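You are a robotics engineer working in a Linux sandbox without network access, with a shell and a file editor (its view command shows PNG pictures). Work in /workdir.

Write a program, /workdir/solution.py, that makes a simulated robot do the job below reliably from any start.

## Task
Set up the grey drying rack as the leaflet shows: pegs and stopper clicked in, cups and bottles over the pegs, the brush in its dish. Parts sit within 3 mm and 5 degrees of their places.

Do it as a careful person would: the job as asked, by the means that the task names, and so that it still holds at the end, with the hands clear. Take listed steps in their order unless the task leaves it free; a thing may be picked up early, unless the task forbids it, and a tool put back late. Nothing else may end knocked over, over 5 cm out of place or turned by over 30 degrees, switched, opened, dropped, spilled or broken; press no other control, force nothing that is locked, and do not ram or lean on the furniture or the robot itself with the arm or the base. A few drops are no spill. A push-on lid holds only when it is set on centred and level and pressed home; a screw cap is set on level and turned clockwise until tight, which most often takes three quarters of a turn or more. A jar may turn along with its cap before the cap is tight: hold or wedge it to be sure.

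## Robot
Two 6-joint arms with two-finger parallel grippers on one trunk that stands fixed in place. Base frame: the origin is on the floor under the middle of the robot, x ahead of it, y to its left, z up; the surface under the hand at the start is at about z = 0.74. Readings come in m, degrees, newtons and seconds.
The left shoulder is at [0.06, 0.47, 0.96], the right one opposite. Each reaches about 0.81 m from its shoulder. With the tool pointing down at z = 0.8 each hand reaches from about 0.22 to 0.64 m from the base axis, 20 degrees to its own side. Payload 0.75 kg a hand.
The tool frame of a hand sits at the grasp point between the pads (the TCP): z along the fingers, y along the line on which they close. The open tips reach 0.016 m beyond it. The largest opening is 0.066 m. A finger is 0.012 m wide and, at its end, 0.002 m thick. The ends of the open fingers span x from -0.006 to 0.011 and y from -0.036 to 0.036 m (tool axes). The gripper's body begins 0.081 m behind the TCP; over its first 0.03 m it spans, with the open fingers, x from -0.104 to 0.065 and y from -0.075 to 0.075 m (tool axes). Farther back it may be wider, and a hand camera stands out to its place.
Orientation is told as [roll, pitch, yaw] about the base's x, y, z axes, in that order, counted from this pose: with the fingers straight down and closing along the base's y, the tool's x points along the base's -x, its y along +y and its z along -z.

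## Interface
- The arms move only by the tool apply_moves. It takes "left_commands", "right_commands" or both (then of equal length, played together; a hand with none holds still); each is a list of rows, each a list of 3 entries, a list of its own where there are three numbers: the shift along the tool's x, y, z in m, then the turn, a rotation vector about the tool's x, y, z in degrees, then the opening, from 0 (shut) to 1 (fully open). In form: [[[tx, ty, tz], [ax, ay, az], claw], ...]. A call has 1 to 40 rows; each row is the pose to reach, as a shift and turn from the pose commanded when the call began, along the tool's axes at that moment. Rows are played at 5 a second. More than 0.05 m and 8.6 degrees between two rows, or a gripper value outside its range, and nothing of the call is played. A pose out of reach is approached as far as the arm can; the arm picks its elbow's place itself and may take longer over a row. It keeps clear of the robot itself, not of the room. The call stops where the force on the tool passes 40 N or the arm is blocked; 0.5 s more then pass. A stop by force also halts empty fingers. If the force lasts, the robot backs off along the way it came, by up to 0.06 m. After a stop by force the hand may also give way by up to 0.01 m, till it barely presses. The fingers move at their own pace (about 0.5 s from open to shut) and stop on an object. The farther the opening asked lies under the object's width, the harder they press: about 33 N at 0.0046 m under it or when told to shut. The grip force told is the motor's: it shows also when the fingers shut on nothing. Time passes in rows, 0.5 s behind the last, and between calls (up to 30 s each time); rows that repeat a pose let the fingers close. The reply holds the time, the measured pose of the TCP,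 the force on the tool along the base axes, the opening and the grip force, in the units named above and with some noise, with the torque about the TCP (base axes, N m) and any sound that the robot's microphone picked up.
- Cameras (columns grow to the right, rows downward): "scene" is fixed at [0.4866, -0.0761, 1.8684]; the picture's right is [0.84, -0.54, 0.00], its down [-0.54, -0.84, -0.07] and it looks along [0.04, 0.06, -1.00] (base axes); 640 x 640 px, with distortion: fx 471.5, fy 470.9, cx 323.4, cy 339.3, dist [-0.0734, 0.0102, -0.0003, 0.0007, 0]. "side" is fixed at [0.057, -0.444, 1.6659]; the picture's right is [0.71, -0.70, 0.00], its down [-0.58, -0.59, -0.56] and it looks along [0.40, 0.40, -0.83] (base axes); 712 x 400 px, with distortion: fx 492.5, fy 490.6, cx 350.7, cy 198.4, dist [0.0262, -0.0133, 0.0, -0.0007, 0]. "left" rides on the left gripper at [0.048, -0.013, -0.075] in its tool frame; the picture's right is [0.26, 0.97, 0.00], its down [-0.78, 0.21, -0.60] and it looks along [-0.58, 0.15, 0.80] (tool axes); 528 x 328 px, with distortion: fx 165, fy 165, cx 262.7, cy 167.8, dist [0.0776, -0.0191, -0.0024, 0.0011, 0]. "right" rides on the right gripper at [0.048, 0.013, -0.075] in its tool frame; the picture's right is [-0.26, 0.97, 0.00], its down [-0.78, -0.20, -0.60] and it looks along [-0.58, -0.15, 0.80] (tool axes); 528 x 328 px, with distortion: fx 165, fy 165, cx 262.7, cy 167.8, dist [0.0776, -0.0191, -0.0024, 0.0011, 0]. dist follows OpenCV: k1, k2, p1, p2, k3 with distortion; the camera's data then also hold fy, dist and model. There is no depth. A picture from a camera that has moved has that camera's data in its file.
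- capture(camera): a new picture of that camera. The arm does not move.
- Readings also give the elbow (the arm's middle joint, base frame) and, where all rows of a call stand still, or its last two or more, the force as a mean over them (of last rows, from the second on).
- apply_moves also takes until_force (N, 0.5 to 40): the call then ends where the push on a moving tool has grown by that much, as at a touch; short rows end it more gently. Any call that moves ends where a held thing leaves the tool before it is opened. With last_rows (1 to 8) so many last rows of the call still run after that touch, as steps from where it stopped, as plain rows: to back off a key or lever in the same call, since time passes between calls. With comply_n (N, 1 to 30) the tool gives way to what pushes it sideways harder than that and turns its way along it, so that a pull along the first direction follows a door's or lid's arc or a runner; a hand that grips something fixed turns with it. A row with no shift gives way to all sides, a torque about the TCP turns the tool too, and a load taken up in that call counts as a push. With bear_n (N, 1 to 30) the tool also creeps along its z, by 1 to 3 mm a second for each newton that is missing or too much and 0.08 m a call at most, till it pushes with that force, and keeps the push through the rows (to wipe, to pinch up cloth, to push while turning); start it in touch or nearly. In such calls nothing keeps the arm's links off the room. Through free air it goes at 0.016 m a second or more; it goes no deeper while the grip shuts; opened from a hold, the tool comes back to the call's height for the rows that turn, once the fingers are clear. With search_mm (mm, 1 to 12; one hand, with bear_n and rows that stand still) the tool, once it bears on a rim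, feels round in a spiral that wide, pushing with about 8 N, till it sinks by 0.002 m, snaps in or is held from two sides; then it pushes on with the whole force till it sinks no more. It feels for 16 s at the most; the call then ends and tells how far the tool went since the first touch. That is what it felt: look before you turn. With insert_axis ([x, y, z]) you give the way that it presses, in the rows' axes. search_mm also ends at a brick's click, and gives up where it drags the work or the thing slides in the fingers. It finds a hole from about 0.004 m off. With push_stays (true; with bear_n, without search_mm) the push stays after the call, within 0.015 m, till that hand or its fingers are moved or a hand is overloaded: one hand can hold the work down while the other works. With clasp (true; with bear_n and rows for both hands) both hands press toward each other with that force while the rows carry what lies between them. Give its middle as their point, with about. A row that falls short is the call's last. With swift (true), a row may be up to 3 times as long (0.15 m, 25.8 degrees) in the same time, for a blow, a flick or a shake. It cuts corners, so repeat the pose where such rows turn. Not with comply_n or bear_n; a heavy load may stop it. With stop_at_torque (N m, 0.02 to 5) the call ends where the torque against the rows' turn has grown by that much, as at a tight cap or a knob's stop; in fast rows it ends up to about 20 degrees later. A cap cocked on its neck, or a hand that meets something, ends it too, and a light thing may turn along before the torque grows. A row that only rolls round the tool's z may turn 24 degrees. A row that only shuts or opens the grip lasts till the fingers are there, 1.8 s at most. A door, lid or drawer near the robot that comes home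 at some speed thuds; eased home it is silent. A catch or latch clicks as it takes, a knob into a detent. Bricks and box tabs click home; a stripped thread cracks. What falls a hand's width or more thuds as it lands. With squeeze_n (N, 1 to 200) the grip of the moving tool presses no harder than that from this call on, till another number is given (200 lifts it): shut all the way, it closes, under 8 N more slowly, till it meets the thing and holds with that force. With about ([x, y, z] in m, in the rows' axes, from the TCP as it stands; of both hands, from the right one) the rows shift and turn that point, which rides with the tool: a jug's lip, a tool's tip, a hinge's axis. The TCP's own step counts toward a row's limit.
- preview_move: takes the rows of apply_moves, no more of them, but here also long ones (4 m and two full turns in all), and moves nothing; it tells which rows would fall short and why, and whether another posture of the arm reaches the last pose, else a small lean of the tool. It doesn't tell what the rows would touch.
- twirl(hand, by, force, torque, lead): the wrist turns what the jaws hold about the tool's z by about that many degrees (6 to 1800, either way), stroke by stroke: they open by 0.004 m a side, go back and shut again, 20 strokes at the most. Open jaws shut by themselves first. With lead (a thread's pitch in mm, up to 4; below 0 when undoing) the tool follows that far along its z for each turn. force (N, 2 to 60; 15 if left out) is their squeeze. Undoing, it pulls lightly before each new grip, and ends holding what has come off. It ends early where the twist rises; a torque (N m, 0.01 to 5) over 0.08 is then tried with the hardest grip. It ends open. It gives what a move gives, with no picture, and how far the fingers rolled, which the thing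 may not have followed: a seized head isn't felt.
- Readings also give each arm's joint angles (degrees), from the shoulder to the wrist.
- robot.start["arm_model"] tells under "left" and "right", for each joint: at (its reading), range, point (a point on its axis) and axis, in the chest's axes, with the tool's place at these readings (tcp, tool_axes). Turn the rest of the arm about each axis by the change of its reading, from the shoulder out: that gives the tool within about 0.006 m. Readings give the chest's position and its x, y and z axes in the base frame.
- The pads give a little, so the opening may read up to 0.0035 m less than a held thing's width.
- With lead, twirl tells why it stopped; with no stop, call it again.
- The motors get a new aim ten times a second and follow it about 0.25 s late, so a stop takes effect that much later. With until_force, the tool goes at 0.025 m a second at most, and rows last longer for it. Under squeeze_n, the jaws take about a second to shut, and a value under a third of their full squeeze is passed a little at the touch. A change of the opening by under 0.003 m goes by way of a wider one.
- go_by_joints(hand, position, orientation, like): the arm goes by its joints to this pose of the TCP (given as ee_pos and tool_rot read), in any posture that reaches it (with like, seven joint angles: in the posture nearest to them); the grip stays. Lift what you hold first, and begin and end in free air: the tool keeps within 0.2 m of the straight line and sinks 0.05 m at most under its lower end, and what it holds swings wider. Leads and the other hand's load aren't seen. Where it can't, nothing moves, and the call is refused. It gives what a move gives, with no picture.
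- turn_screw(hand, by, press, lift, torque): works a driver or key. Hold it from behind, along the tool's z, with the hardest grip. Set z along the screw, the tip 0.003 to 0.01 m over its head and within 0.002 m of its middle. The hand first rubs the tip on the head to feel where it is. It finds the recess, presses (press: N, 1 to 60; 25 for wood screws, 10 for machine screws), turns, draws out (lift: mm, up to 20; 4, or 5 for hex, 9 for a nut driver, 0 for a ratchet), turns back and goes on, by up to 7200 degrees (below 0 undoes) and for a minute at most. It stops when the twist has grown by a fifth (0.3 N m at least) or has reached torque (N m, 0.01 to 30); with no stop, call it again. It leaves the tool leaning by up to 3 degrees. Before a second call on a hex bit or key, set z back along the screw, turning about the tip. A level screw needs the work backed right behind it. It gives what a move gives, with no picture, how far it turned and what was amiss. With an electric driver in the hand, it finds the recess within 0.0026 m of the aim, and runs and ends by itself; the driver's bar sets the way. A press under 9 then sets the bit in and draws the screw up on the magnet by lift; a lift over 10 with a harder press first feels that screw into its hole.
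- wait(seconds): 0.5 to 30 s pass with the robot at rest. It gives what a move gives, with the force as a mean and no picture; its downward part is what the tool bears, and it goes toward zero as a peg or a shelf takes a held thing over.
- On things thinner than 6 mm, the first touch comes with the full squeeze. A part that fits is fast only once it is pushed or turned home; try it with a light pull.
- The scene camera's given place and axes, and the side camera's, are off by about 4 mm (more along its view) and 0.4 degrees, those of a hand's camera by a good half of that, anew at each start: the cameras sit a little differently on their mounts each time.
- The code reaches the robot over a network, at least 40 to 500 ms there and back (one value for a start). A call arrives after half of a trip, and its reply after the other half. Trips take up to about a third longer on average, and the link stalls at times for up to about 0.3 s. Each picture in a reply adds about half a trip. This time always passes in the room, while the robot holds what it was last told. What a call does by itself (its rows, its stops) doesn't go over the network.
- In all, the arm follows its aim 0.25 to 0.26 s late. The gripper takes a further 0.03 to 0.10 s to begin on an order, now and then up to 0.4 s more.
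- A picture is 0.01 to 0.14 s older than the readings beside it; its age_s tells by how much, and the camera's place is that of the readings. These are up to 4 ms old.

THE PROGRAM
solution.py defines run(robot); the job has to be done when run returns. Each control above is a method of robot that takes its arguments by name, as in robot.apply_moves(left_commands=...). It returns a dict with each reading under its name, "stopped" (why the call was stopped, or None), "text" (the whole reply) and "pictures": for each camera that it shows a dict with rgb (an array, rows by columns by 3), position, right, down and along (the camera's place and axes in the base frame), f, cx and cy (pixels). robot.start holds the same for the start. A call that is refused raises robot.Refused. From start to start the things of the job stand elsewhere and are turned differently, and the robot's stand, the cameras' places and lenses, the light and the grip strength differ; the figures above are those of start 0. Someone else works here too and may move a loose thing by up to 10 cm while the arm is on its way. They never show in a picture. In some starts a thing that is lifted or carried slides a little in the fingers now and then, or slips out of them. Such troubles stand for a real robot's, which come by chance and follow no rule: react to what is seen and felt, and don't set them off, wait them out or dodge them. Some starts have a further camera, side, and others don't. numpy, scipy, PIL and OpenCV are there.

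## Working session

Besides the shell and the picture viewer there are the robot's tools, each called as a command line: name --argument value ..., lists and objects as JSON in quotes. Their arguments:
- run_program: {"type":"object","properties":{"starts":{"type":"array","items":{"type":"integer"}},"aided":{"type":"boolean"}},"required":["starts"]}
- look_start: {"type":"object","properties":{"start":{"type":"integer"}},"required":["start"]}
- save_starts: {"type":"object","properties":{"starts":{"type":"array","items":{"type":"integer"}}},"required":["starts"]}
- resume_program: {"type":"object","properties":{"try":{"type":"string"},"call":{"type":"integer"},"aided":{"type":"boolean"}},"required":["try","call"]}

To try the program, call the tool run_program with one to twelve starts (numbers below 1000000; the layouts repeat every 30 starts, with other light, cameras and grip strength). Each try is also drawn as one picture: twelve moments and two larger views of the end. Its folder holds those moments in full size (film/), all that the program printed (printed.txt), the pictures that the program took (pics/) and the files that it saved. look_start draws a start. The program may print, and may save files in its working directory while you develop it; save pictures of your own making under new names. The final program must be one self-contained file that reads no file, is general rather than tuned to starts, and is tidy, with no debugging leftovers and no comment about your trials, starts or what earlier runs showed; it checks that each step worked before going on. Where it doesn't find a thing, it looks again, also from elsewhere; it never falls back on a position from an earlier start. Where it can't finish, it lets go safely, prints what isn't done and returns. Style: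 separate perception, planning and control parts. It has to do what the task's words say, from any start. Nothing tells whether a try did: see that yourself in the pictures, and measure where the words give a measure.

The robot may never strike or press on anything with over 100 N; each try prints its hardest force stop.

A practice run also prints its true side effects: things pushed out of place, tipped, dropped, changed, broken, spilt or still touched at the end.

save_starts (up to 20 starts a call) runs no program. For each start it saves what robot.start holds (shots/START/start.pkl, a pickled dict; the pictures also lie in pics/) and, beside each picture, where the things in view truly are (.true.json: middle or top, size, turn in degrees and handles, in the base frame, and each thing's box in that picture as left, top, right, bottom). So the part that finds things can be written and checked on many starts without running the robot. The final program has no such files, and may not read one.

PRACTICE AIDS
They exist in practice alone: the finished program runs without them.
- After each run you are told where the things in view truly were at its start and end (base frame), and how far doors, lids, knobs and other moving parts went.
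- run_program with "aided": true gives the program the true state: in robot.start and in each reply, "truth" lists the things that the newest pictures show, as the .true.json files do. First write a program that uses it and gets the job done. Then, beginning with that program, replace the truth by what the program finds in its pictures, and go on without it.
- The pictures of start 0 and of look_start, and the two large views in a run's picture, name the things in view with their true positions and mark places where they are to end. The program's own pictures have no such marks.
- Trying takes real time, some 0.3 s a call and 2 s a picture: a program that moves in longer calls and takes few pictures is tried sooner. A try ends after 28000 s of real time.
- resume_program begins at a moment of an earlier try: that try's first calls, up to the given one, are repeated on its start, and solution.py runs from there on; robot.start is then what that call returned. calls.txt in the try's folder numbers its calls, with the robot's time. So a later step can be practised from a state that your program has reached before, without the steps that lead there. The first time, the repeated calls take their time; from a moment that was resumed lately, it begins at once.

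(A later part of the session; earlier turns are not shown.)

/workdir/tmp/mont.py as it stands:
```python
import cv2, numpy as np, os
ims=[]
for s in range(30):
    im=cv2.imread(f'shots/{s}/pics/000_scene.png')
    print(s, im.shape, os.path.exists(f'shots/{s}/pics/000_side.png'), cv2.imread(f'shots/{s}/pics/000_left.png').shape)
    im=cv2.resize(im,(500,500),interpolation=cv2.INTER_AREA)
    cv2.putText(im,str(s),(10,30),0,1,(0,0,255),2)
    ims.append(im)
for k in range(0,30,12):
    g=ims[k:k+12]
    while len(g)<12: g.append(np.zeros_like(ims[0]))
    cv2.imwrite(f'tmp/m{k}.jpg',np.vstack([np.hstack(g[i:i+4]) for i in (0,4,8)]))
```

```bash
cd /workdir; cat src/20_vision.py src/22_things.py src/25_calib.py
```

```text
# ----------------------------------------------------------------------------
# Perception: pictures, outlines and model fitting
# ----------------------------------------------------------------------------

class View:
    """A picture together with its lens and the camera's pose (x right, y down, z along)."""

    def __init__(self, picture, pose=None, gains=(1.0, 1.0, 1.0)):
        self.rgb = np.asarray(picture["rgb"], np.float32) * np.asarray(gains, np.float32)
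        self.height, self.width = self.rgb.shape[:2]
        self.focal = np.array([picture["f"], picture.get("fy", picture["f"])], float)
        self.centre = np.array([picture["cx"], picture["cy"]], float)
        self.dist = np.array(picture.get("dist", np.zeros(5)), float)
        self.pose = pose or stated_pose(picture)
        self.blind = np.zeros((self.height, self.width), np.uint8)

    def project(self, points, pose=None):
        pose = pose or self.pose
        local = (np.asarray(points, float) - pose.p) @ pose.R
        xy = local[..., :2] / np.maximum(local[..., 2:], 1e-3)
        radius = np.maximum(np.linalg.norm(xy, axis=-1, keepdims=True), 1e-9)
        x, y = np.moveaxis(xy * np.minimum(1.0, 1.9 / radius), -1, 0)   # the lens model holds up to here
        k1, k2, p1, p2, k3 = self.dist
        r2 = x * x + y * y
        gain = 1 + r2 * (k1 + r2 * (k2 + r2 * k3))
        bent = np.stack([x * gain + 2 * p1 * x * y + p2 * (r2 + 2 * x * x),
                         y * gain + 2 * p2 * x * y + p1 * (r2 + 2 * y * y)], -1)
        return bent * np.clip(radius / 1.9, 1.0, 8.0) * self.focal + self.centre

    def rays(self, pixels):
        K = np.array([[self.focal[0], 0, self.centre[0]], [0, self.focal[1], self.centre[1]], [0, 0, 1]])
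        flat = cv2.undistortPointsIter(np.asarray(pixels, float).reshape(-1, 1, 2), K, self.dist,
                                       None, None, (3, 30, 1e-8)).reshape(-1, 2)
        return unit(np.c_[flat, np.ones(len(flat))] @ self.pose.R.T)

    def on_plane(self, pixels, z):
        rays = self.rays(pixels)
        return self.pose.p + rays * ((z - self.pose.p[2]) / rays[:, 2:])

    def depth(self, points):
        return (np.asarray(points, float) - self.pose.p) @ self.pose.axis

    def inside(self, pixels, margin=2):
        return np.all((pixels >= margin) & (pixels <= [self.width - 1 - margin, self.height - 1 - margin]), -1)

    def lookup(self, image, pixels):
        index = np.clip(np.rint(pixels).astype(int), 0, [self.width - 1, self.height - 1])
        return image[index[..., 1], index[..., 0]]

    def sample(self, pixels):
        """Colours at a two-dimensional array of pixels."""
        pixels = pixels.astype(np.float32)
        return cv2.remap(self.rgb, pixels[..., 0], pixels[..., 1], cv2.INTER_LINEAR,
                         borderMode=cv2.BORDER_REPLICATE)

    def fill(self, image, points, value):
        """Paint the convex hull of some points into an image."""
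        if self.depth(points).max() > 0.005:
            hull = cv2.convexHull(np.rint(self.project(points) * 16).astype(np.int32))
            cv2.fillConvexPoly(image, hull, value, shift=4)


def stated_pose(picture):
    axes = np.array([picture["right"], picture["down"], picture["along"]], float).T
    return Pose(picture["position"], Rotation.from_matrix(axes).as_matrix())


def circle(radius, z, count=24):
    angle = np.linspace(0, 2 * np.pi, count, endpoint=False)
    return np.c_[radius * np.cos(angle), radius * np.sin(angle), np.full(count, z)]


def draw_solid(view, image, shape, pose, value):
    rings = [pose.apply(circle(r, z)) for r, z in shape.profile]
    for lower, upper in zip(rings, rings[1:]):
        view.fill(image, np.vstack([lower, upper]), value)


def solid_outline(view, shape, pose, spacing=2.5):
    """Points of a turned solid that lie on its outline, and their outward normals, in its own frame."""
    eye = pose.inverse().apply(view.pose.p)
    away, facing = np.hypot(eye[0], eye[1]), np.arctan2(eye[1], eye[0])
    pitch = spacing * max(view.depth(pose.p + pose.axis * shape.height / 2), 0.05) / view.focal[0]
    profile = np.vstack([[0, shape.profile[0, 1]], shape.profile, [0, shape.profile[-1, 1]]])
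    along = np.diff(profile, axis=0)
    faces = unit(np.c_[along[:, 1], -along[:, 0]])
    points, normals = [], []
    for (r, z), below, above in zip(profile[1:-1], faces, faces[1:]):
        if below[0] * above[1] - below[1] * above[0] <= 0:
            continue
        angle = np.linspace(0, 2 * np.pi, max(12, int(2 * np.pi * r / pitch)), endpoint=False)
        seen = [face[0] * (away * np.cos(angle) - r) + face[1] * (eye[2] - z) for face in (below, above)]
        edge = seen[0] * seen[1] < 0
        normal = unit(np.outer(np.abs(seen[1][edge]), below) + np.outer(np.abs(seen[0][edge]), above))
        points.append(np.c_[np.full(edge.sum(), r), angle[edge], np.full(edge.sum(), z)])
        normals.append(normal)
    for (r, z), step, face in zip(profile, along, faces):
        if abs(face[0]) < 1e-6 or away < 1e-6:
            continue
        cosine = (r - face[1] * (eye[2] - z) / face[0]) / away
        if abs(cosine) < 1:
            count = max(1, int(np.hypot(*step) / pitch))
            share = (np.arange(count) + 0.5) / count
            for angle in (np.arccos(cosine), -np.arccos(cosine)):
                points.append(np.c_[r + share * step[0], np.full(count, angle), z + share * step[1]])
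                normals.append(np.tile(face, (count, 1)))
    (r, angle, z), normals = np.vstack(points).T, np.vstack(normals)
    c, s = np.cos(angle + facing), np.sin(angle + facing)
    return np.c_[r * c, r * s, z], np.c_[normals[:, 0] * c, normals[:, 0] * s, normals[:, 1]]


class Marks:
    """Model points (in a body's frame) where the picture should show an edge or a thin dark line."""

    def __init__(self, view, pose, points, normals, contrast, line=False, weight=1.0):
        self.points, self.contrast, self.line, self.weight = points, np.array(contrast, np.float32), line, weight
        world, outward = pose.apply(points), normals @ pose.R.T
        self.pixels = view.project(world)
        along = unit(np.cross(world - view.pose.p, outward))
        tangent = unit(view.project(world + 1e-4 * along) - self.pixels)
        across = np.c_[-tangent[:, 1], tangent[:, 0]]
        sign = np.sign(np.sum(across * (view.project(world + 1e-4 * outward) - self.pixels), 1))
        self.across = across * sign[:, None]
        self.keep((view.depth(world) > 0.02) & view.inside(self.pixels, 3) & (view.lookup(view.blind, self.pixels) == 0))

    def keep(self, chosen):
        self.points, self.pixels, self.across = self.points[chosen], self.pixels[chosen], self.across[chosen]
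        return self

    def __len__(self):
        return len(self.points)

    def response(self, view, reach):
        """How well each place across each mark looks like it, in half-pixel steps up to reach."""
        steps = np.arange(-2 * reach - 4, 2 * reach + 5) * 0.5
        line = self.pixels[:, None] + steps[None, :, None] * self.across[:, None]
        side = np.c_[-self.across[:, 1], self.across[:, 0]][:, None]
        tone = (view.sample(line - side) + view.sample(line) + view.sample(line + side)) @ self.contrast.T / 3
        if self.line:
            score = (tone[:, :-8] + tone[:, 8:]) / 2 - (tone[:, 3:-5] + tone[:, 4:-4] + tone[:, 5:-3]) / 3
            score -= 0.4 * np.abs(tone[:, :-8] - tone[:, 8:])
        else:
            score = (tone[:, 2:-6] + tone[:, 3:-5] - tone[:, 5:-3] - tone[:, 6:-2]) / 2
        return score.max(2)

    def measure(self, view, reach):
        """Offset of the best match across each mark, and how far it can be trusted (0 to 1)."""
        score = self.response(view, reach)
        steps = (np.arange(score.shape[1]) - 2 * reach) * 0.5
        peak = np.zeros_like(score, bool)
        peak[:, 1:-1] = (score[:, 1:-1] >= score[:, :-2]) & (score[:, 1:-1] > score[:, 2:])
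        rating = np.where(peak, np.sqrt(np.maximum(score, 0)) * np.exp(-0.5 * (steps / reach) ** 2), 0)
        best = np.clip(rating.argmax(1), 1, score.shape[1] - 2)
        row = np.arange(len(score))
        left, top, right = score[row, best - 1], score[row, best], score[row, best + 1]
        fine = 0.5 * (left - right) / np.minimum(left - 2 * top + right, -1e-6)
        floor = 1.5 if self.line else 4.0
        trust = np.clip(top / floor - 1, 0, 3) / 3 * (rating[row, best] > 0)
        return steps[best] + 0.5 * np.clip(fine, -1, 1), trust


def solid_marks(view, shape, pose, cover=None, seat=None):
    """Marks on the visible outline of a solid; seat is its pose within a larger body at pose."""
    place = pose if seat is None else pose @ seat
    points, normals = solid_outline(view, shape, place)
    if seat is not None:
        points, normals = seat.apply(points), normals @ seat.R.T
    marks = Marks(view, pose, points, normals, shape.contrast)
    own = np.zeros_like(view.blind)
    draw_solid(view, own, shape, place, 1)
    marks.keep(view.lookup(own, marks.pixels + 1.8 * marks.across) == 0)
    if cover is not None:
        marks.keep(view.lookup(cover, marks.pixels) == 0)
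    return marks


def cover_of(view, things, grow=2):
    """Mask of what the (shape, pose) pairs hide."""
    image = np.zeros_like(view.blind)
    for shape, pose in things:
        if view.depth(pose.p + pose.axis * shape.height / 2) > 0.02:
            draw_solid(view, image, shape, pose, 1)
    return cv2.dilate(image, np.ones((2 * grow + 1, 2 * grow + 1), np.uint8))


def best_shift(view, groups, reach):
    """The shift in the picture, up to reach pixels, that lays most marks on fitting edges."""
    grid = np.arange(-reach, reach + 1.0)
    shifts = np.stack(np.meshgrid(grid, grid), -1).reshape(-1, 2)
    shifts = shifts[np.hypot(*shifts.T) <= reach]
    total = np.zeros(len(shifts))
    for marks in groups:
        if len(marks) and not marks.line:
            score = np.sqrt(np.clip(marks.response(view, reach), 0, 40))
            index = np.rint(2 * (marks.across @ shifts.T + reach)).astype(int)
            total += marks.weight * np.take_along_axis(score, index, 1).sum(0)
    return shifts[np.argmax(total * (1 - 0.1 * np.sum(shifts ** 2, 1) / reach ** 2))]


class Fit:
    """A fitted pose, with the share of its marks that the picture confirms and its information matrix."""

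    def __init__(self, pose, support=0.0, count=0, information=None):
        self.pose, self.support, self.count = pose, support, count
        self.information = np.zeros((6, 6)) if information is None else information

    def good(self, support=0.5, count=12):
        return self.support >= support and self.count >= count


def fit_pose(view, marks_at, prior, spread, search=0, reaches=(4, 3, 2, 2), begin=None):
    """Move a body from its prior pose until its marks lie on the picture's edges.

    marks_at(pose) lists its marks, spread holds the prior's six standard deviations, and
    search is how many pixels far to look for it first."""
    pose = begin or prior
    stiffness = np.diag(1.0 / np.asarray(spread, float) ** 2)

    def jacobian(world):
        here = view.project(world)
        moves = [np.tile(e, (len(world), 1)) for e in np.eye(3)] + [np.cross(e, world - pose.p) for e in np.eye(3)]
        return here, np.stack([(view.project(world + 1e-5 * m) - here) / 1e-5 for m in moves], -1)

    if search:
        groups = [m for m in marks_at(pose) if len(m)]
        if not groups:
            return Fit(pose)
        shift = best_shift(view, groups, search)
        J = jacobian(pose.apply(np.vstack([m.points for m in groups])))[1].mean(0)
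        pose = pose.nudged(np.linalg.solve(25 * J.T @ J + stiffness, 25 * J.T @ shift))
    for reach in reaches:
        groups = [m for m in marks_at(pose) if len(m)]
        if sum(map(len, groups)) < 6:
            return Fit(pose)
        offset, trust = (np.concatenate(x) for x in zip(*[m.measure(view, reach) for m in groups]))
        points, across = np.vstack([m.points for m in groups]), np.vstack([m.across for m in groups])
        found = np.vstack([m.pixels for m in groups]) + offset[:, None] * across
        weight = trust * np.concatenate([np.full(len(m), m.weight) for m in groups])
        for scale in (reach / 2, reach / 3, reach / 4):
            here, J = jacobian(pose.apply(points))
            miss = np.sum((found - here) * across, 1)
            J = np.einsum("ni,nij->nj", across, J)
            w = weight / (1 + (miss / scale) ** 2) ** 2 / EDGE_NOISE ** 2
            information = J.T @ (w[:, None] * J)
            pose = pose.nudged(np.linalg.solve(information + stiffness,
                                               J.T @ (w * miss) + stiffness @ pose.step_to(prior)))
    hits = (np.abs(miss) < 1.0) & (trust > 0.15)
    return Fit(pose, float(hits.mean()), int(hits.sum()), information)
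def finger_sides(gap):
    return [(np.array([1, sign, 1]), np.array([0, sign * gap / 2, 0])) for sign in (-1, 1)]


def blind_fingers(view, tool, gap):
    """Mark the part of a hand's picture that its own fingers hide."""
    for flip, shift in finger_sides(gap):
        for hull in FINGER_HULLS:
            view.fill(view.blind, tool.apply(hull * flip + shift), 1)
    view.blind = cv2.dilate(view.blind, np.ones((5, 5), np.uint8))


def finger_marks(view, pose, gap):
    """Marks on the straight edges of the wide open fingers."""
    points, normals = [], []
    eye = pose.inverse().apply(view.pose.p)
    for flip, shift in finger_sides(gap):
        corners = FINGER_EDGE * flip + shift
        for a, b, share in zip(corners, corners[1:], (np.linspace(0.1, 0.95, 20), np.linspace(0.3, 0.7, 3),
                                                      np.linspace(0.08, 0.8, 20))):
            normal = unit(np.cross(b - a, a - eye))
            normal *= np.sign(normal @ ((a + b) - (corners[0] + corners[3])))
            points.append(a + share[:, None] * (b - a))
            normals.append(np.tile(normal, (len(share), 1)))
    return [Marks(view, pose, np.vstack(points), np.vstack(normals), [DARK])]


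def on_rack(xy, z=0.0):
    return Pose([xy[0], xy[1], z])


def rack_marks(view, pose, fixed, cover=None, ribs=True):
    """Marks of the rack; fixed lists the (shape, pose on the rack) of all that stands on it."""
    placed = sorted(((shape, pose @ seat, seat) for shape, seat in fixed),
                    key=lambda item: np.linalg.norm((item[1].p - view.pose.p)[:2]))
    cover = np.zeros_like(view.blind) if cover is None else cover.copy()
    groups = []
    for shape, place, seat in placed:
        if view.depth(place.p) > 0.03 and view.inside(view.project(place.p), -40):
            groups.append(solid_marks(view, shape, pose, cover, seat))
            cover |= cover_of(view, [(shape, place)])
    eye = pose.inverse().apply(view.pose.p)
    points, normals = [], []
    for across in (0, 1):
        for sign in (-1, 1):
            run = np.arange(-RACK_HALF[1 - across] + 0.015, RACK_HALF[1 - across] - 0.014, 0.008)
            side = np.zeros((len(run), 3))
            side[:, across], side[:, 1 - across] = sign * RACK_HALF[across], run
            side[:, 2] = -RACK_FLOOR if sign * eye[across] > RACK_HALF[across] else RACK_RIM
            points.append(side)
            normals.append(np.tile(sign * np.eye(3)[across], (len(run), 1)))
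    lines = [Marks(view, pose, np.vstack(points), np.vstack(normals), [(-0.6, -0.4, 0.3)], weight=0.3)]
    if ribs:
        x, y = np.meshgrid(np.linspace(-0.105, 0.105, 22), RIB_PITCH * np.arange(-12, 13))
        points = np.c_[x.ravel(), y.ravel(), np.zeros(x.size)]
        points = points[np.linalg.norm(points[:, :2] - RING_AT, axis=1) > 0.04]
        world = pose.apply(points)
        gap = np.linalg.norm(view.project(world + RIB_PITCH * pose.R[:, 1]) - view.project(world), axis=1)
        points = points[gap > 7]
        lines.append(Marks(view, pose, points, np.tile([0.0, 1.0, 0.0], (len(points), 1)), [BRIGHT], line=True))
    return groups + [marks.keep(view.lookup(cover, marks.pixels) == 0) for marks in lines]


def bright_spots(view, largest):
    """Pixels of small bright things, up to largest pixels across, on a dark ground."""
    grey = cv2.GaussianBlur(view.rgb.min(2), (0, 0), 0.8)
    ground = cv2.morphologyEx(grey, cv2.MORPH_OPEN, np.ones((largest, largest), np.uint8))
    mask = (grey > 1.35 * ground + 12) & (view.blind == 0)
    count, _, stats, centres = cv2.connectedComponentsWithStats(mask.astype(np.uint8))
    w, h, area = stats[1:, 2], stats[1:, 3], stats[1:, 4]
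    return centres[1:][(area >= 4) & (area > 0.5 * w * h) & (np.maximum(w, h) < 2.3 * np.minimum(w, h))]


def aim_at_studs(view, studs):
    """The turn of a roughly known camera that lays the given studs on bright spots; None if none does."""
    spots = bright_spots(view, 25)
    if len(spots) < 4:
        return None
    seen, wanted = view.rays(spots), unit(studs - view.pose.p)
    pairs = np.argwhere(wanted @ seen.T > np.cos(np.radians(12)))
    best, best_score = None, 3.5
    for index, (i, a) in enumerate(pairs):
        for j, b in pairs[:index]:
            if i != j and a != b and abs(angle_between(wanted[i], wanted[j]) - angle_between(seen[a], seen[b])) < 2.5:
                turn = Rotation.align_vectors(wanted[[i, j]], seen[[a, b]])[0]
                miss = np.linalg.norm(wanted[:, None] - turn.apply(seen), axis=2)
                score = np.exp(-(miss.min(1) / 0.035) ** 2).sum() - (turn.magnitude() / 0.2) ** 2
                if score > best_score:
                    near = miss.min(1) < 0.06
                    best, best_score = (studs[near], spots[miss.argmin(1)[near]]), score
    if best is None:
        return None
    spread = np.r_[0.02, 0.02, 0.01, 0.1, 0.1, 0.1]
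    step = least_squares(lambda s: np.r_[(view.project(best[0], view.pose.nudged(s * spread)) - best[1]).ravel(), s],
                         np.zeros(6), loss="soft_l1").x
    return view.pose.nudged(step * spread)
class Calibration:
    """Where an arm's tool and camera truly are, given what its motors read.

    The unknowns are the joints' zeros, their give under the arm's weight, the place of the
    base and the turn of the camera on its mount. Each sighting of a known body refines them."""

    SPREAD = np.r_[np.radians([1.5, 1.0, 1.0, 2.5, 2.5, 2.5]), 0.02, 0.04, 0.1, 0.1,
                   0.010, 0.010, 0.002, np.radians([0.3, 0.3, 0.3])]
    PLAY = np.r_[0.0006, 0.0006, 0.0006, np.radians([0.15, 0.15, 0.15])]

    def __init__(self, chain, mount):
        self.chain, self.stated_mount, self.mount = chain, mount, mount
        self.values = np.zeros(len(self.SPREAD))
        self.sightings = []

    def _load(self, q):
        tool, J = self.chain.forward(q)
        return J.T @ np.r_[-UP, np.cross(-0.1 * tool.axis, -UP)]

    def _solve(self, q, load):
        """True tool pose, true camera pose, and the Jacobian of the joints."""
        give = np.r_[0, self.values[6:10], 0] * load
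        tool, J = self.chain.forward(q + self.values[:6] + give)
        tool = tool.shifted(self.values[10:13])
        return tool, (tool @ self.mount) @ Pose(R=rot(self.values[13:])), J

    def tool(self, q):
        return self._solve(q, self._load(q))[0]

    def camera(self, q):
        return self._solve(q, self._load(q))[1]

    def joints_for(self, goal, seed):
        """The readings at which the tool is truly at goal."""
        q = self.chain.inverse(goal.shifted(-self.values[10:13]), seed) - self.values[:6]
        return q - np.r_[0, self.values[6:10], 0] * self._load(q)

    def learn(self, q, camera, fit, truth, doubt):
        """Take in a fit, made from the given camera pose, of a body that is within doubt of truth."""
        blur = np.diag(np.asarray(doubt, float) ** 2)
        lever = fit.pose.p - camera.p
        carry = np.block([[np.eye(3), np.cross(lever, np.eye(3))], [np.zeros((3, 3)), np.eye(3)]])
        blur += carry @ np.diag(self.PLAY ** 2) @ carry.T
        weight = fit.information @ np.linalg.inv(np.eye(6) + blur @ fit.information)
        self.sightings.append((q, self._load(q), camera.inverse() @ fit.pose, truth, weight))
        for _ in range(2):
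            normal = np.diag(self.SPREAD ** -2.0)
            pull = -normal @ self.values
            for q, load, seen, truth, weight in self.sightings:
                tool, camera, J = self._solve(q, load)
                body = camera @ seen
                J = np.vstack([J[:3] + np.cross(J[3:].T, body.p - tool.p).T, J[3:]])
                turn = np.vstack([np.cross(camera.R.T, body.p - camera.p).T, camera.R])
                A = np.c_[J, (J * load)[:, 1:5], np.eye(6)[:, :3], turn]
                miss = body.step_to(truth)
                damping = 1 / (1 + (miss @ weight @ miss / 40) ** 2) if len(self.sightings) > 3 else 1.0
                normal += damping * A.T @ weight @ A
                pull += damping * A.T @ weight @ miss
            self.values += np.linalg.solve(normal, pull)
```

```bash
cd /workdir; cat dev/base.py dev/kin.py dev/lib0.py dev/mont.py dev/e4.py; cat tmp/cal2.py
```

```text
import numpy as np, cv2, pickle, os, time
from scipy.spatial.transform import Rotation as Rot
R0=np.diag([-1.,1.,-1.])
def rpy2R(rpy): return Rot.from_euler('xyz',rpy,degrees=True).as_matrix()@R0
def R2rpy(R): return Rot.from_matrix(R@R0.T).as_euler('xyz',degrees=True)
class Dev:
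    def __init__(s,robot):
        s.r=robot; s.last=robot.start
        s.p={h:np.array(robot.start[h+'_ee_pos'],float) for h in('left','right')}
        s.R={h:rpy2R(robot.start[h+'_tool_rot']) for h in('left','right')}
        s.g={'left':1.,'right':1.}
        s.log=[]
    def rows(s,h,p,R,g,step=0.04,ang=7,hold=0):
        dp=s.R[h].T@(np.array(p)-s.p[h]); rv=Rot.from_matrix(s.R[h].T@R).as_rotvec(degrees=True)
        n=int(max(1,np.ceil(np.linalg.norm(dp)/step),np.ceil(np.linalg.norm(rv)/ang)))
        rows=[[(dp*k/n).tolist(),(rv*k/n).tolist(),g] for k in range(1,n+1)]
        return rows+[rows[-1]]*hold
    def move(s,h,p=None,rpy=None,g=None,step=0.04,ang=7,hold=0,R=None,quiet=False,**kw):
        p=s.p[h] if p is None else np.array(p,float)
        if R is None: R=s.R[h] if rpy is None else rpy2R(rpy)
        g=s.g[h] if g is None else g
        rep=s.r.apply_moves(**{h+'_commands':s.rows(h,p,R,g,step,ang,hold)},**kw)
        s.p[h],s.R[h],s.g[h]=p,R,g; s.last=rep
        if not quiet: s.show(h,rep)
        return rep
    def show(s,h,rep):
        print('%.1f'%rep['clock'],h,'cmd',s.p[h].round(4),R2rpy(s.R[h]).round(1),'got',rep[h+'_ee_pos'],rep[h+'_tool_rot'],'F',rep[h+'_wrist_force'],'gap',rep[h+'_finger_gap'],rep[h+'_grip_force'],'stop',rep['stopped'],list(rep.get('pictures',{})))
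    def joints(s,h,p,rpy,**kw):
        rep=s.r.go_by_joints(hand=h,position=list(map(float,p)),orientation=list(map(float,rpy)),**kw)
        s.p[h],s.R[h]=np.array(p,float),rpy2R(rpy); s.last=rep; s.show(h,rep); return rep
    def cap(s,c,name=None):
        rep=s.r.capture(camera=c)
        s.log.append((name,c,rep['pictures'][c],{k:v for k,v in s.last.items() if k not in('pictures','arm_model')}))
        return rep['pictures'][c]
    def save(s):
        pickle.dump(s.log,open('log.pkl','wb'))
import numpy as np
from scipy.spatial.transform import Rotation as Rot
def rot(v):
    v=np.asarray(v,float); a=np.linalg.norm(v)
    if a<1e-12: return np.eye(3)
    k=v/a; K=np.array([[0,-k[2],k[1]],[k[2],0,-k[0]],[-k[1],k[0],0]])
    return np.eye(3)+np.sin(a)*K+(1-np.cos(a))*K@K
def rotvec(R): return Rot.from_matrix(R).as_rotvec()
class Kin:
    def __init__(s,start,h):
        m=start['arm_model'][h]; idx=[0,1,3,4,5,6]; s.idx=idx
        c=np.array(start['chest position'],float)
        s.q0=np.radians(m['at'])[idx]; s.pt=np.array(m['point'])[idx]+c; s.ax=np.array(m['axis'])[idx]
        s.ax/=np.linalg.norm(s.ax,axis=1)[:,None]
        s.p0=np.array(m['tcp'])+c; s.R0=Rot.from_matrix(np.array(m['tool_axes']).T).as_matrix()
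        s.S=s.pt[1]
    def fk(s,q,jac=False):
        R=np.eye(3);t=np.zeros(3);A=[];P=[]
        for i in range(6):
            A.append(R@s.ax[i]);P.append(R@s.pt[i]+t)
            r=rot(s.ax[i]*(q[i]-s.q0[i])); t=t+R@(s.pt[i]-r@s.pt[i]); R=R@r
        p=R@s.p0+t; R=R@s.R0
        if not jac: return p,R
        A=np.array(A);P=np.array(P)
        return p,R,np.vstack([np.cross(A,p-P).T,A.T])
    def ik(s,p,R,q):
        q=np.array(q,float)
        for _ in range(60):
            pp,RR,J=s.fk(q,True); e=np.r_[p-pp,rotvec(R@RR.T)]
            if np.abs(e).max()<1e-7: break
            d=np.linalg.solve(J.T@J+1e-6*np.eye(6),J.T@e); q+=d*min(1,0.3/np.abs(d).max())
        return q
def tool(az,tilt,roll=0):
    return rot([0,0,np.radians(az)])@rot([0,-np.radians(tilt),0])@rot([np.radians(roll),0,0])@np.diag([-1.,1,-1])
def radial(h,p):
    S=np.array([0.06,0.47 if h=='left' else -0.47]); d=np.array(p[:2])-S
    return np.degrees(np.arctan2(d[1],d[0]))
def wristd(h,p,R): return np.linalg.norm(np.array(p)-0.2*R[:,2]-[0.06,0.47 if h=='left' else -0.47,0.96])
import numpy as np, cv2, pickle, json, glob
from scipy.spatial.transform import Rotation
from scipy.optimize import least_squares
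np.set_printoptions(precision=2,suppress=True,linewidth=200)
EDGE_NOISE=1.0
for f in ('05_model','10_geometry','20_vision','22_things','25_calib'): exec(open(f'/workdir/src/{f}.py').read())
def start(s): return pickle.load(open(f'/workdir/shots/{s}/start.pkl','rb'))
def truth(s):
    th={}
    for f in glob.glob(f'/workdir/shots/{s}/pics/*.true.json'):
        for t in json.load(open(f))['things']: th[(t['name'],tuple(t['centre']))]=t
    return list(th.values())
def draw(view,groups,sc=3,box=None,gamma=0.7,dots=None):
    im=(255*np.clip(view.rgb/255,0,1)**gamma).astype(np.uint8)[...,::-1]
    im=cv2.resize(im,None,fx=sc,fy=sc,interpolation=cv2.INTER_CUBIC)
    cs,_=cv2.findContours(cv2.resize(view.blind,None,fx=sc,fy=sc,interpolation=cv2.INTER_NEAREST),cv2.RETR_LIST,cv2.CHAIN_APPROX_SIMPLE); cv2.drawContours(im,cs,-1,(255,0,255),1)
    for m in groups:
        if not len(m): continue
        o,t=m.measure(view,2)
        for p,oo,tt in zip(m.pixels,o,t):
            cv2.circle(im,tuple(np.rint((p+0.5)*sc-0.5).astype(int)),1,(0,255,0) if abs(oo)<0.7 and tt>0.15 else (0,0,255),-1)
    if box is not None: im=im[max(0,int(box[1]*sc)):int(box[3]*sc),max(0,int(box[0]*sc)):int(box[2]*sc)]
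    return im
def tile(ims,cols):
    H=max(i.shape[0] for i in ims);W=max(i.shape[1] for i in ims)
    ims=[cv2.copyMakeBorder(i,0,H-i.shape[0],0,W-i.shape[1],cv2.BORDER_CONSTANT) for i in ims]
    while len(ims)%cols: ims.append(np.zeros_like(ims[0]))
    return np.vstack([np.hstack(ims[i:i+cols]) for i in range(0,len(ims),cols)])
import sys,cv2,numpy as np
# usage: mont.py out cols scale files...
out,cols,sc=sys.argv[1],int(sys.argv[2]),float(sys.argv[3]); fs=sys.argv[4:]
ims=[]
for f in fs:
    im=cv2.imread(f)
    if f.endswith(('left.png','right.png')): im=im[::-1,::-1].copy()
    im=cv2.resize(im,None,fx=sc,fy=sc,interpolation=cv2.INTER_CUBIC if sc>1 else cv2.INTER_AREA)
    cv2.putText(im,f.split('/')[-1][:-4],(5,18),0,0.6,(0,0,255),2); ims.append(im)
H=max(i.shape[0] for i in ims);W=max(i.shape[1] for i in ims)
ims=[cv2.copyMakeBorder(i,0,H-i.shape[0],0,W-i.shape[1],cv2.BORDER_CONSTANT) for i in ims]
while len(ims)%cols: ims.append(np.zeros_like(ims[0]))
cv2.imwrite(out,np.vstack([np.hstack(ims[i:i+cols]) for i in range(0,len(ims),cols)]))
def run(robot):
    d=Dev(robot)
    T=robot.start['truth']
    def pos(n): return np.array([t['centre'] for t in T if n in t['name']][0])
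    def mv(h,p,az,tilt,name=None,g=None):
        R=tool(az,tilt); assert wristd(h,p,R)<0.595,(p,wristd(h,p,R))
        rep=d.move(h,p,R=R,quiet=True,hold=2,g=g)
        if rep['stopped'] or 'short' in rep['text']: print(rep['text'])
        if name: d.cap(h,name)
    d.joints('right',[0.25,-0.42,1.0],[0,0,0]); d.joints('left',[0.25,0.42,1.0],[0,0,0])
    d.cap('scene','scene')
    rk=pos('rack'); dish=pos('dish'); pur=pos('purple'); pink=pos('pink')
    for h,sg in(('left',1),('right',-1)):
        mv(h,[0.3,0.3*sg,0.95],0,0)
        for g in (1,0.8,0.6,0.4,0.2,0.0): mv(h,[0.25,0.3*sg,0.90],0,-10,'finger',g=g)
        mv(h,[0.3,0.2*sg,0.95],0,0,g=1)
        for p,az,t in (([0.42,0.06,0.88],0,0),([0.45,0.1,0.86],-40,5),([0.40,0.05,0.84],0,30),([0.48,0.05,0.86],-45,35),([0.45,0.0,0.83],-20,20),([0.47,0.13,0.85],-70,20),([0.40,-0.05,0.85],-5,25),([0.52,0.03,0.81],-45,35)):
            p=[p[0]+min(0,rk[0]-0.53),p[1]*sg,p[2]]
            mv(h,p,az*sg,t,'cal')
        mv(h,[0.45,0.1*sg,0.92],0,20)
        if h=='left':
            x,y=dish[:2]
            mv(h,[x-0.2,y+0.08,0.90],0,10,'tray')
            mv(h,[x-0.2,y+0.08,0.81],0,35,'peg')
            mv(h,[x-0.19,y+0.08,0.785],0,35,'peg')
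            mv(h,[x-0.19,y+0.08,0.85],0,20,'peg')
            mv(h,[x-0.06,y+0.08,0.86],-10,30,'tray')
            mv(h,[x-0.0,y+0.07,0.84],-10,30,'green')
            mv(h,[x+0.01,y+0.07,0.815],0,30,'green')
            mv(h,[x+0.02,y+0.07,0.88],0,30,'green')
            mv(h,[x-0.04,y+0.135,0.85],0,30,'brush')
            mv(h,[x-0.04,y+0.135,0.825],0,30,'brush')
            mv(h,[x-0.04,y+0.135,0.87],0,30)
            mv(h,[x-0.02,y+0.0,0.83],-20,30,'dish')
            mv(h,[x-0.03,y+0.07,0.82],-10,20,'stopper')
            mv(h,[x-0.03,y+0.07,0.9],-10,20)
        else:
            x,y=pur[:2]
            mv(h,[x-0.26,y-0.06,0.90],0,10,'tray')
            mv(h,[x-0.27,y-0.06,0.82],0,35,'cup')
            mv(h,[x-0.27,y-0.06,0.79],0,35,'cup')
            mv(h,[x-0.25,y-0.06,0.87],0,20,'cup')
            mv(h,[x-0.09,y-0.0,0.88],10,45,'bottle')
            mv(h,[x-0.06,y-0.06,0.85],0,45,'bottle')
            mv(h,[x-0.06,y-0.06,0.92],0,35,'bottle')
        mv(h,[0.25,0.42*sg,1.0],0,0)
    d.save()
exec(open('dev/lib0.py').read())
import sys,time
V,OFF=pickle.load(open('tmp/fing.pkl','rb'))
out=[];ims=[]
for run,s in (('006',2),('006',8),('004',0),('004',1),('004',2)):
  st=start(s); log=pickle.load(open(f'runs/{run}_start{s}/log.pkl','rb')); t=[t for t in truth(s) if 'rack' in t['name']][0]
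  rack=Pose([t['centre'][0],t['centre'][1],TABLE_Z+RACK_FLOOR],rot_z(t['yaw']+90))
  fixed=[(STUD,on_rack(x)) for x in STUDS]+[(DRAIN,on_rack(DRAIN_AT))]
  for k,h in enumerate(('left','right')):
    ch=Chain(st,h); M=Pose(st[h+'_ee_pos'],axes_of_reading(st[h+'_tool_rot'])).inverse()@stated_pose(st['pictures'][h])
    cal=Calibration(ch,M); cal.mount=M.shifted(-OFF[2*s+k]); P=[]
    for n,c,p,rep in log:
        if c!=h: continue
        T=stated_pose(p)@M.inverse(); 
        q=ch.inverse(T,np.radians(rep[h+'_joint angles'])[ch.MOVING]); P.append((n,p,q,rep[h+'_finger_gap']))
        if not(n=='cal' or isinstance(n,int)): continue
        v=View(p,cal.camera(q)); blind_fingers(v,cal.tool(q),rep[h+'_finger_gap'])
        if len(cal.sightings)<3:
            cam=aim_at_studs(v,rack.apply(np.c_[STUDS,np.full(8,.005)]))
            if cam is None: print('no aim'); continue
            v.pose=cam
        t0=time.time()
        f=fit_pose(v,lambda P:rack_marks(v,P,fixed,ribs=False),rack,[.005]*3+[.02]*3,search=6,reaches=(4,3))
        f=fit_pose(v,lambda P:rack_marks(v,P,fixed),rack,[.005]*3+[.02]*3,begin=f.pose,reaches=(3,2,2))
        if f.good(): cal.learn(q,v.pose,f,rack,np.zeros(6))
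        if run=='006' and s==8 and h=='left' and len(cal.sightings) in(1,5): ims.append(draw(v,rack_marks(v,f.pose,fixed)))
    R=np.array([(lambda b:np.r_[(cal.camera(q)@seen@rack.inverse()).apply(cal.tool(q).p)-cal.tool(q).p,rack.step_to(b)[3:]])(cal.camera(q)@seen) for q,l,seen,tr,w in cal.sightings])
    print(run,s,h,len(R),'sup %.2f n %d t %.2f'%(f.support,f.count,time.time()-t0),'res',R.std(0)*[1e3,1e3,1e3,57,57,57],'mean',R.mean(0)[:3]*1e3,'val',np.degrees(cal.values[:6]),cal.values[6:10]/cal.SPREAD[6:10],cal.values[10:13]*1e3,np.degrees(cal.values[13:]))
    out+=[(run,s,h,n,p,cal.camera(q),cal.tool(q),gap,rack,q) for n,p,q,gap in P]
pickle.dump([o[:5]+((o[5].p,o[5].R),(o[6].p,o[6].R),o[7],(o[8].p,o[8].R),o[9]) for o in out],open('tmp/cal2.pkl','wb'))
cv2.imwrite('tmp/a.jpg',tile(ims,1))
```

View /workdir/start0/pics/000_scene.png

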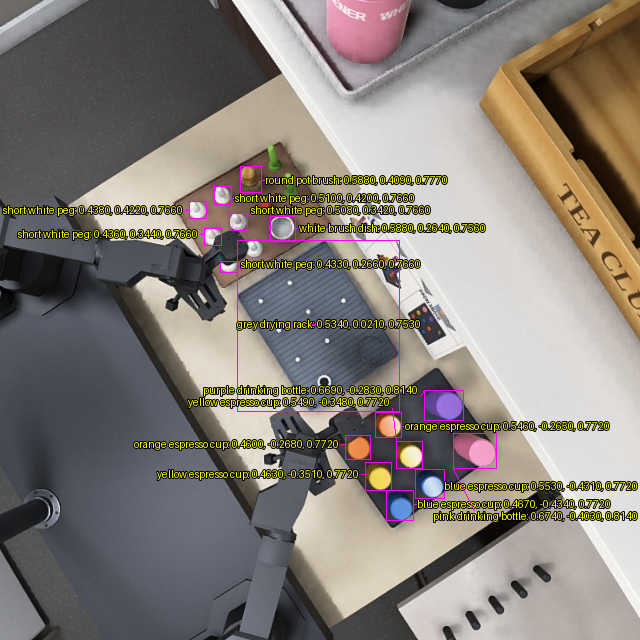

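```bash
cd /workdir; python tmp/cal2.py; ls runs/006_start8/pics | head -80; cat shots/0/pics/000_scene.true.json | head -c 2500
```

```text
006 2 left 5 sup 0.26 n 126 t 0.07 res [0.62 0.71 1.07 0.28 0.19 0.29] mean [-0.03 -0.26  0.33] val [ 0.29  0.1  -0.46  1.5  -3.01 -0.58] [ 0.03 -0.27  0.73  0.34] [-9.43  8.53  0.93] [0.08 0.33 0.14]
006 2 right 6 sup 0.41 n 145 t 0.08 res [0.52 0.3  0.31 0.06 0.12 0.05] mean [-0.08  0.03 -0.05] val [-0.18  0.16 -0.32  1.25  0.49  1.81] [-0.14 -0.16  0.01  0.13] [-0.11 -0.78  1.  ] [ 0.16 -0.06  0.06]
006 8 left 5 sup 0.31 n 153 t 0.09 res [0.84 0.64 0.17 0.32 0.14 0.09] mean [-0.05  0.16 -0.25] val [-0.64  0.28  0.21  2.86  0.47  0.57] [-0.72  0.05  0.26  0.43] [3.45 4.92 2.39] [-0.22  0.37  0.1 ]
006 8 right 7 sup 0.34 n 130 t 0.08 res [0.8  0.63 1.66 0.25 0.22 0.1 ] mean [-0.06 -0.05  0.22] val [ 0.44  0.31  0.34 -2.88  0.13  2.38] [-0.31 -0.17  0.13 -0.1 ] [-3.55  5.17  1.93] [-0.14 -0.28 -0.18]
004 0 left 35 sup 0.85 n 275 t 0.14 res [0.61 0.67 0.55 0.27 0.25 0.1 ] mean [0.12 0.16 0.1 ] val [-0.47  0.17 -0.16  1.87 -0.99  2.02] [-0.16  0.24 -0.87  0.72] [-5.15  2.95  1.68] [-0.05  0.26  0.2 ]
no aim
004 0 right 36 sup 0.68 n 234 t 0.12 res [1.41 1.27 2.07 0.6  0.44 0.19] mean [ 0.34  0.21 -0.75] val [-0.52 -0.06  0.01  1.27  0.27  2.  ] [ 0.42 -0.64 -1.62  0.11] [-4.02 -1.71  1.69] [ 0.04  0.07 -0.2 ]
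004 1 left 36 sup 0.86 n 250 t 0.13 res [0.94 0.38 0.35 0.06 0.12 0.06] mean [0.11 0.02 0.02] val [ 0.1  -0.1   0.26 -1.17 -0.05 -0.  ] [ 0.13  0.   -0.24  0.69] [-2.7  -2.23  0.66] [-0.28  0.34  0.23]
004 1 right 33 sup 0.74 n 250 t 0.13 res [1.17 0.67 0.85 0.16 0.18 0.2 ] mean [ 0.28 -0.19 -0.21] val [ 1.39  0.9  -1.01 -3.15 -1.56 -0.61] [-0.63  0.39 -0.79  0.12] [-6.12 -0.88  1.86] [ 0.11 -0.19 -0.34]
004 2 left 35 sup 0.74 n 234 t 0.12 res [0.77 0.62 0.88 0.18 0.24 0.1 ] mean [0.07 0.13 0.08] val [ 0.04  0.53 -1.02  1.59 -2.82 -0.85] [-0.39  0.29  0.54  0.79] [-10.48   6.97   1.17] [ 0.02  0.08 -0.15]
no aim
004 2 right 36 sup 0.76 n 289 t 0.11 res [0.81 0.61 0.55 0.19 0.16 0.11] mean [ 0.13 -0.03 -0.04] val [-0.65  0.37 -0.89  1.33  0.44  1.43] [-0.24  0.37 -0.51 -0.44] [-4.82  1.48  1.32] [ 0.3  -0.02  0.05]
000_left.json
000_left.png
000_right.json
000_right.png
000_scene.json
000_scene.png
000_side.json
000_side.png
003_scene.json
003_scene.png
006_left.json
006_left.png
008_left.json
008_left.png
011_left.json
011_left.png
013_left.json
013_left.png
015_left.json
015_left.png
017_left.json
017_left.png
021_left.json
021_left.png
023_left.json
023_left.png
026_left.json
026_left.png
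028_left.json
028_left.png
030_left.json
030_left.png
033_left.json
033_left.png
035_left.json
035_left.png
038_left.json
038_left.png
041_left.json
041_left.png
044_left.json
044_left.png
046_left.json
046_left.png
048_left.json
048_left.png
050_left.json
050_left.png
053_left.json
053_left.png
055_left.json
055_left.png
057_left.json
057_left.png
060_left.json
060_left.png
062_left.json
062_left.png
065_left.json
065_left.png
068_left.json
068_left.png
074_right.json
074_right.png
076_right.json
076_right.png
078_right.json
078_right.png
081_right.json
081_right.png
083_right.json
083_right.png
085_right.json
085_right.png
089_right.json
089_right.png
091_right.json
091_right.png
093_right.json
093_right.png
{"time_s": 0.0, "things": [{"name": "grey drying rack", "centre": [0.534, 0.021, 0.753], "size": [0.33, 0.254, 0.026], "yaw": -90.0, "tilt": 0, "foot_top_z": [0.74, 0.766], "box": [237, 240, 399, 411]}, {"name": "yellow espresso cup", "centre": [0.463, -0.351, 0.772], "size": [0.056, 0.056, 0.057], "yaw": -88.0, "tilt": 0, "foot_top_z": [0.744, 0.801], "box": [365, 462, 391, 490]}, {"name": "blue espresso cup", "centre": [0.467, -0.434, 0.772], "size": [0.056, 0.056, 0.057], "yaw": -88.0, "tilt": 0, "foot_top_z": [0.744, 0.801], "box": [386, 490, 413, 520]}, {"name": "orange espresso cup", "centre": [0.46, -0.268, 0.772], "size": [0.056, 0.056, 0.057], "yaw": -88.0, "tilt": 0, "foot_top_z": [0.744, 0.801], "box": [345, 435, 370, 459]}, {"name": "orange espresso cup", "centre": [0.546, -0.265, 0.772], "size": [0.056, 0.056, 0.057], "yaw": -88.0, "tilt": 0, "foot_top_z": [0.744, 0.801], "box": [375, 412, 401, 437]}, {"name": "yellow espresso cup", "centre": [0.549, -0.348, 0.772], "size": [0.056, 0.056, 0.057], "yaw": -88.0, "tilt": 0, "foot_top_z": [0.744, 0.801], "box":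 [396, 441, 422, 468]}, {"name": "blue espresso cup", "centre": [0.553, -0.431, 0.772], "size": [0.056, 0.056, 0.057], "yaw": -88.0, "tilt": 0, "foot_top_z": [0.744, 0.801], "box": [415, 469, 444, 498]}, {"name": "pink drinking bottle", "centre": [0.674, -0.403, 0.814], "size": [0.057, 0.057, 0.141], "yaw": -88.0, "tilt": 0, "foot_top_z": [0.744, 0.885], "box": [453, 433, 496, 468]}, {"name": "purple drinking bottle", "centre": [0.669, -0.283, 0.814], "size": [0.057, 0.057, 0.141], "yaw": -88.0, "tilt": 0, "foot_top_z": [0.744, 0.885], "box": [424, 390, 463, 420]}, {"name": "white brush dish", "centre": [0.588, 0.264, 0.756], "size": [0.058, 0.058, 0.024], "yaw": -92.0, "tilt": 0, "foot_top_z": [0.744, 0.768], "box": [270, 216, 295, 241]}, {"name": "round pot brush", "centre": [0.588, 0.409, 0.777], "size": [0.046, 0.046, 0.066], "yaw": -92.0, "tilt": 0, "foot_top_z": [0.744, 0.81], "box": [240, 166, 261, 192]}, {"name": "short white peg", "centre": [0.438, 0.422, 0.766], "size": [0.042, 0.042, 0.044], "yaw": -92.0, "tilt": 0, "foot_top_z": [0.744, 0.788], "box": [189, 201, 206, 218]}, {"name": "short white peg", "centre": [0.436, 0.344, 0.766], "size": [0.042, 0.042, 0.044], "yaw": -92.0, "tilt": 0, "foot_top_z": [0.744, 0.788], "box": [204, 228, 221, 245]}, {"name": "short white peg", "centre": [0.433, 0.266, 0.766], "size": [0.042, 0.042, 0.044], "yaw": -92.0, "tilt": 0, "foot_top_z": [0.
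```

```bash
cd /workdir; P=runs/006_start8/pics; python dev/mont.py tmp/a.jpg 3 1.2 $P/021_left.png $P/026_left.png $P/030_left.png $P/033_left.png $P/035_left.png $P/038_left.png $P/044_left.png $P/046_left.png $P/050_left.png $P/053_left.png $P/057_left.png $P/060_left.png
```

```text
(no output)
```

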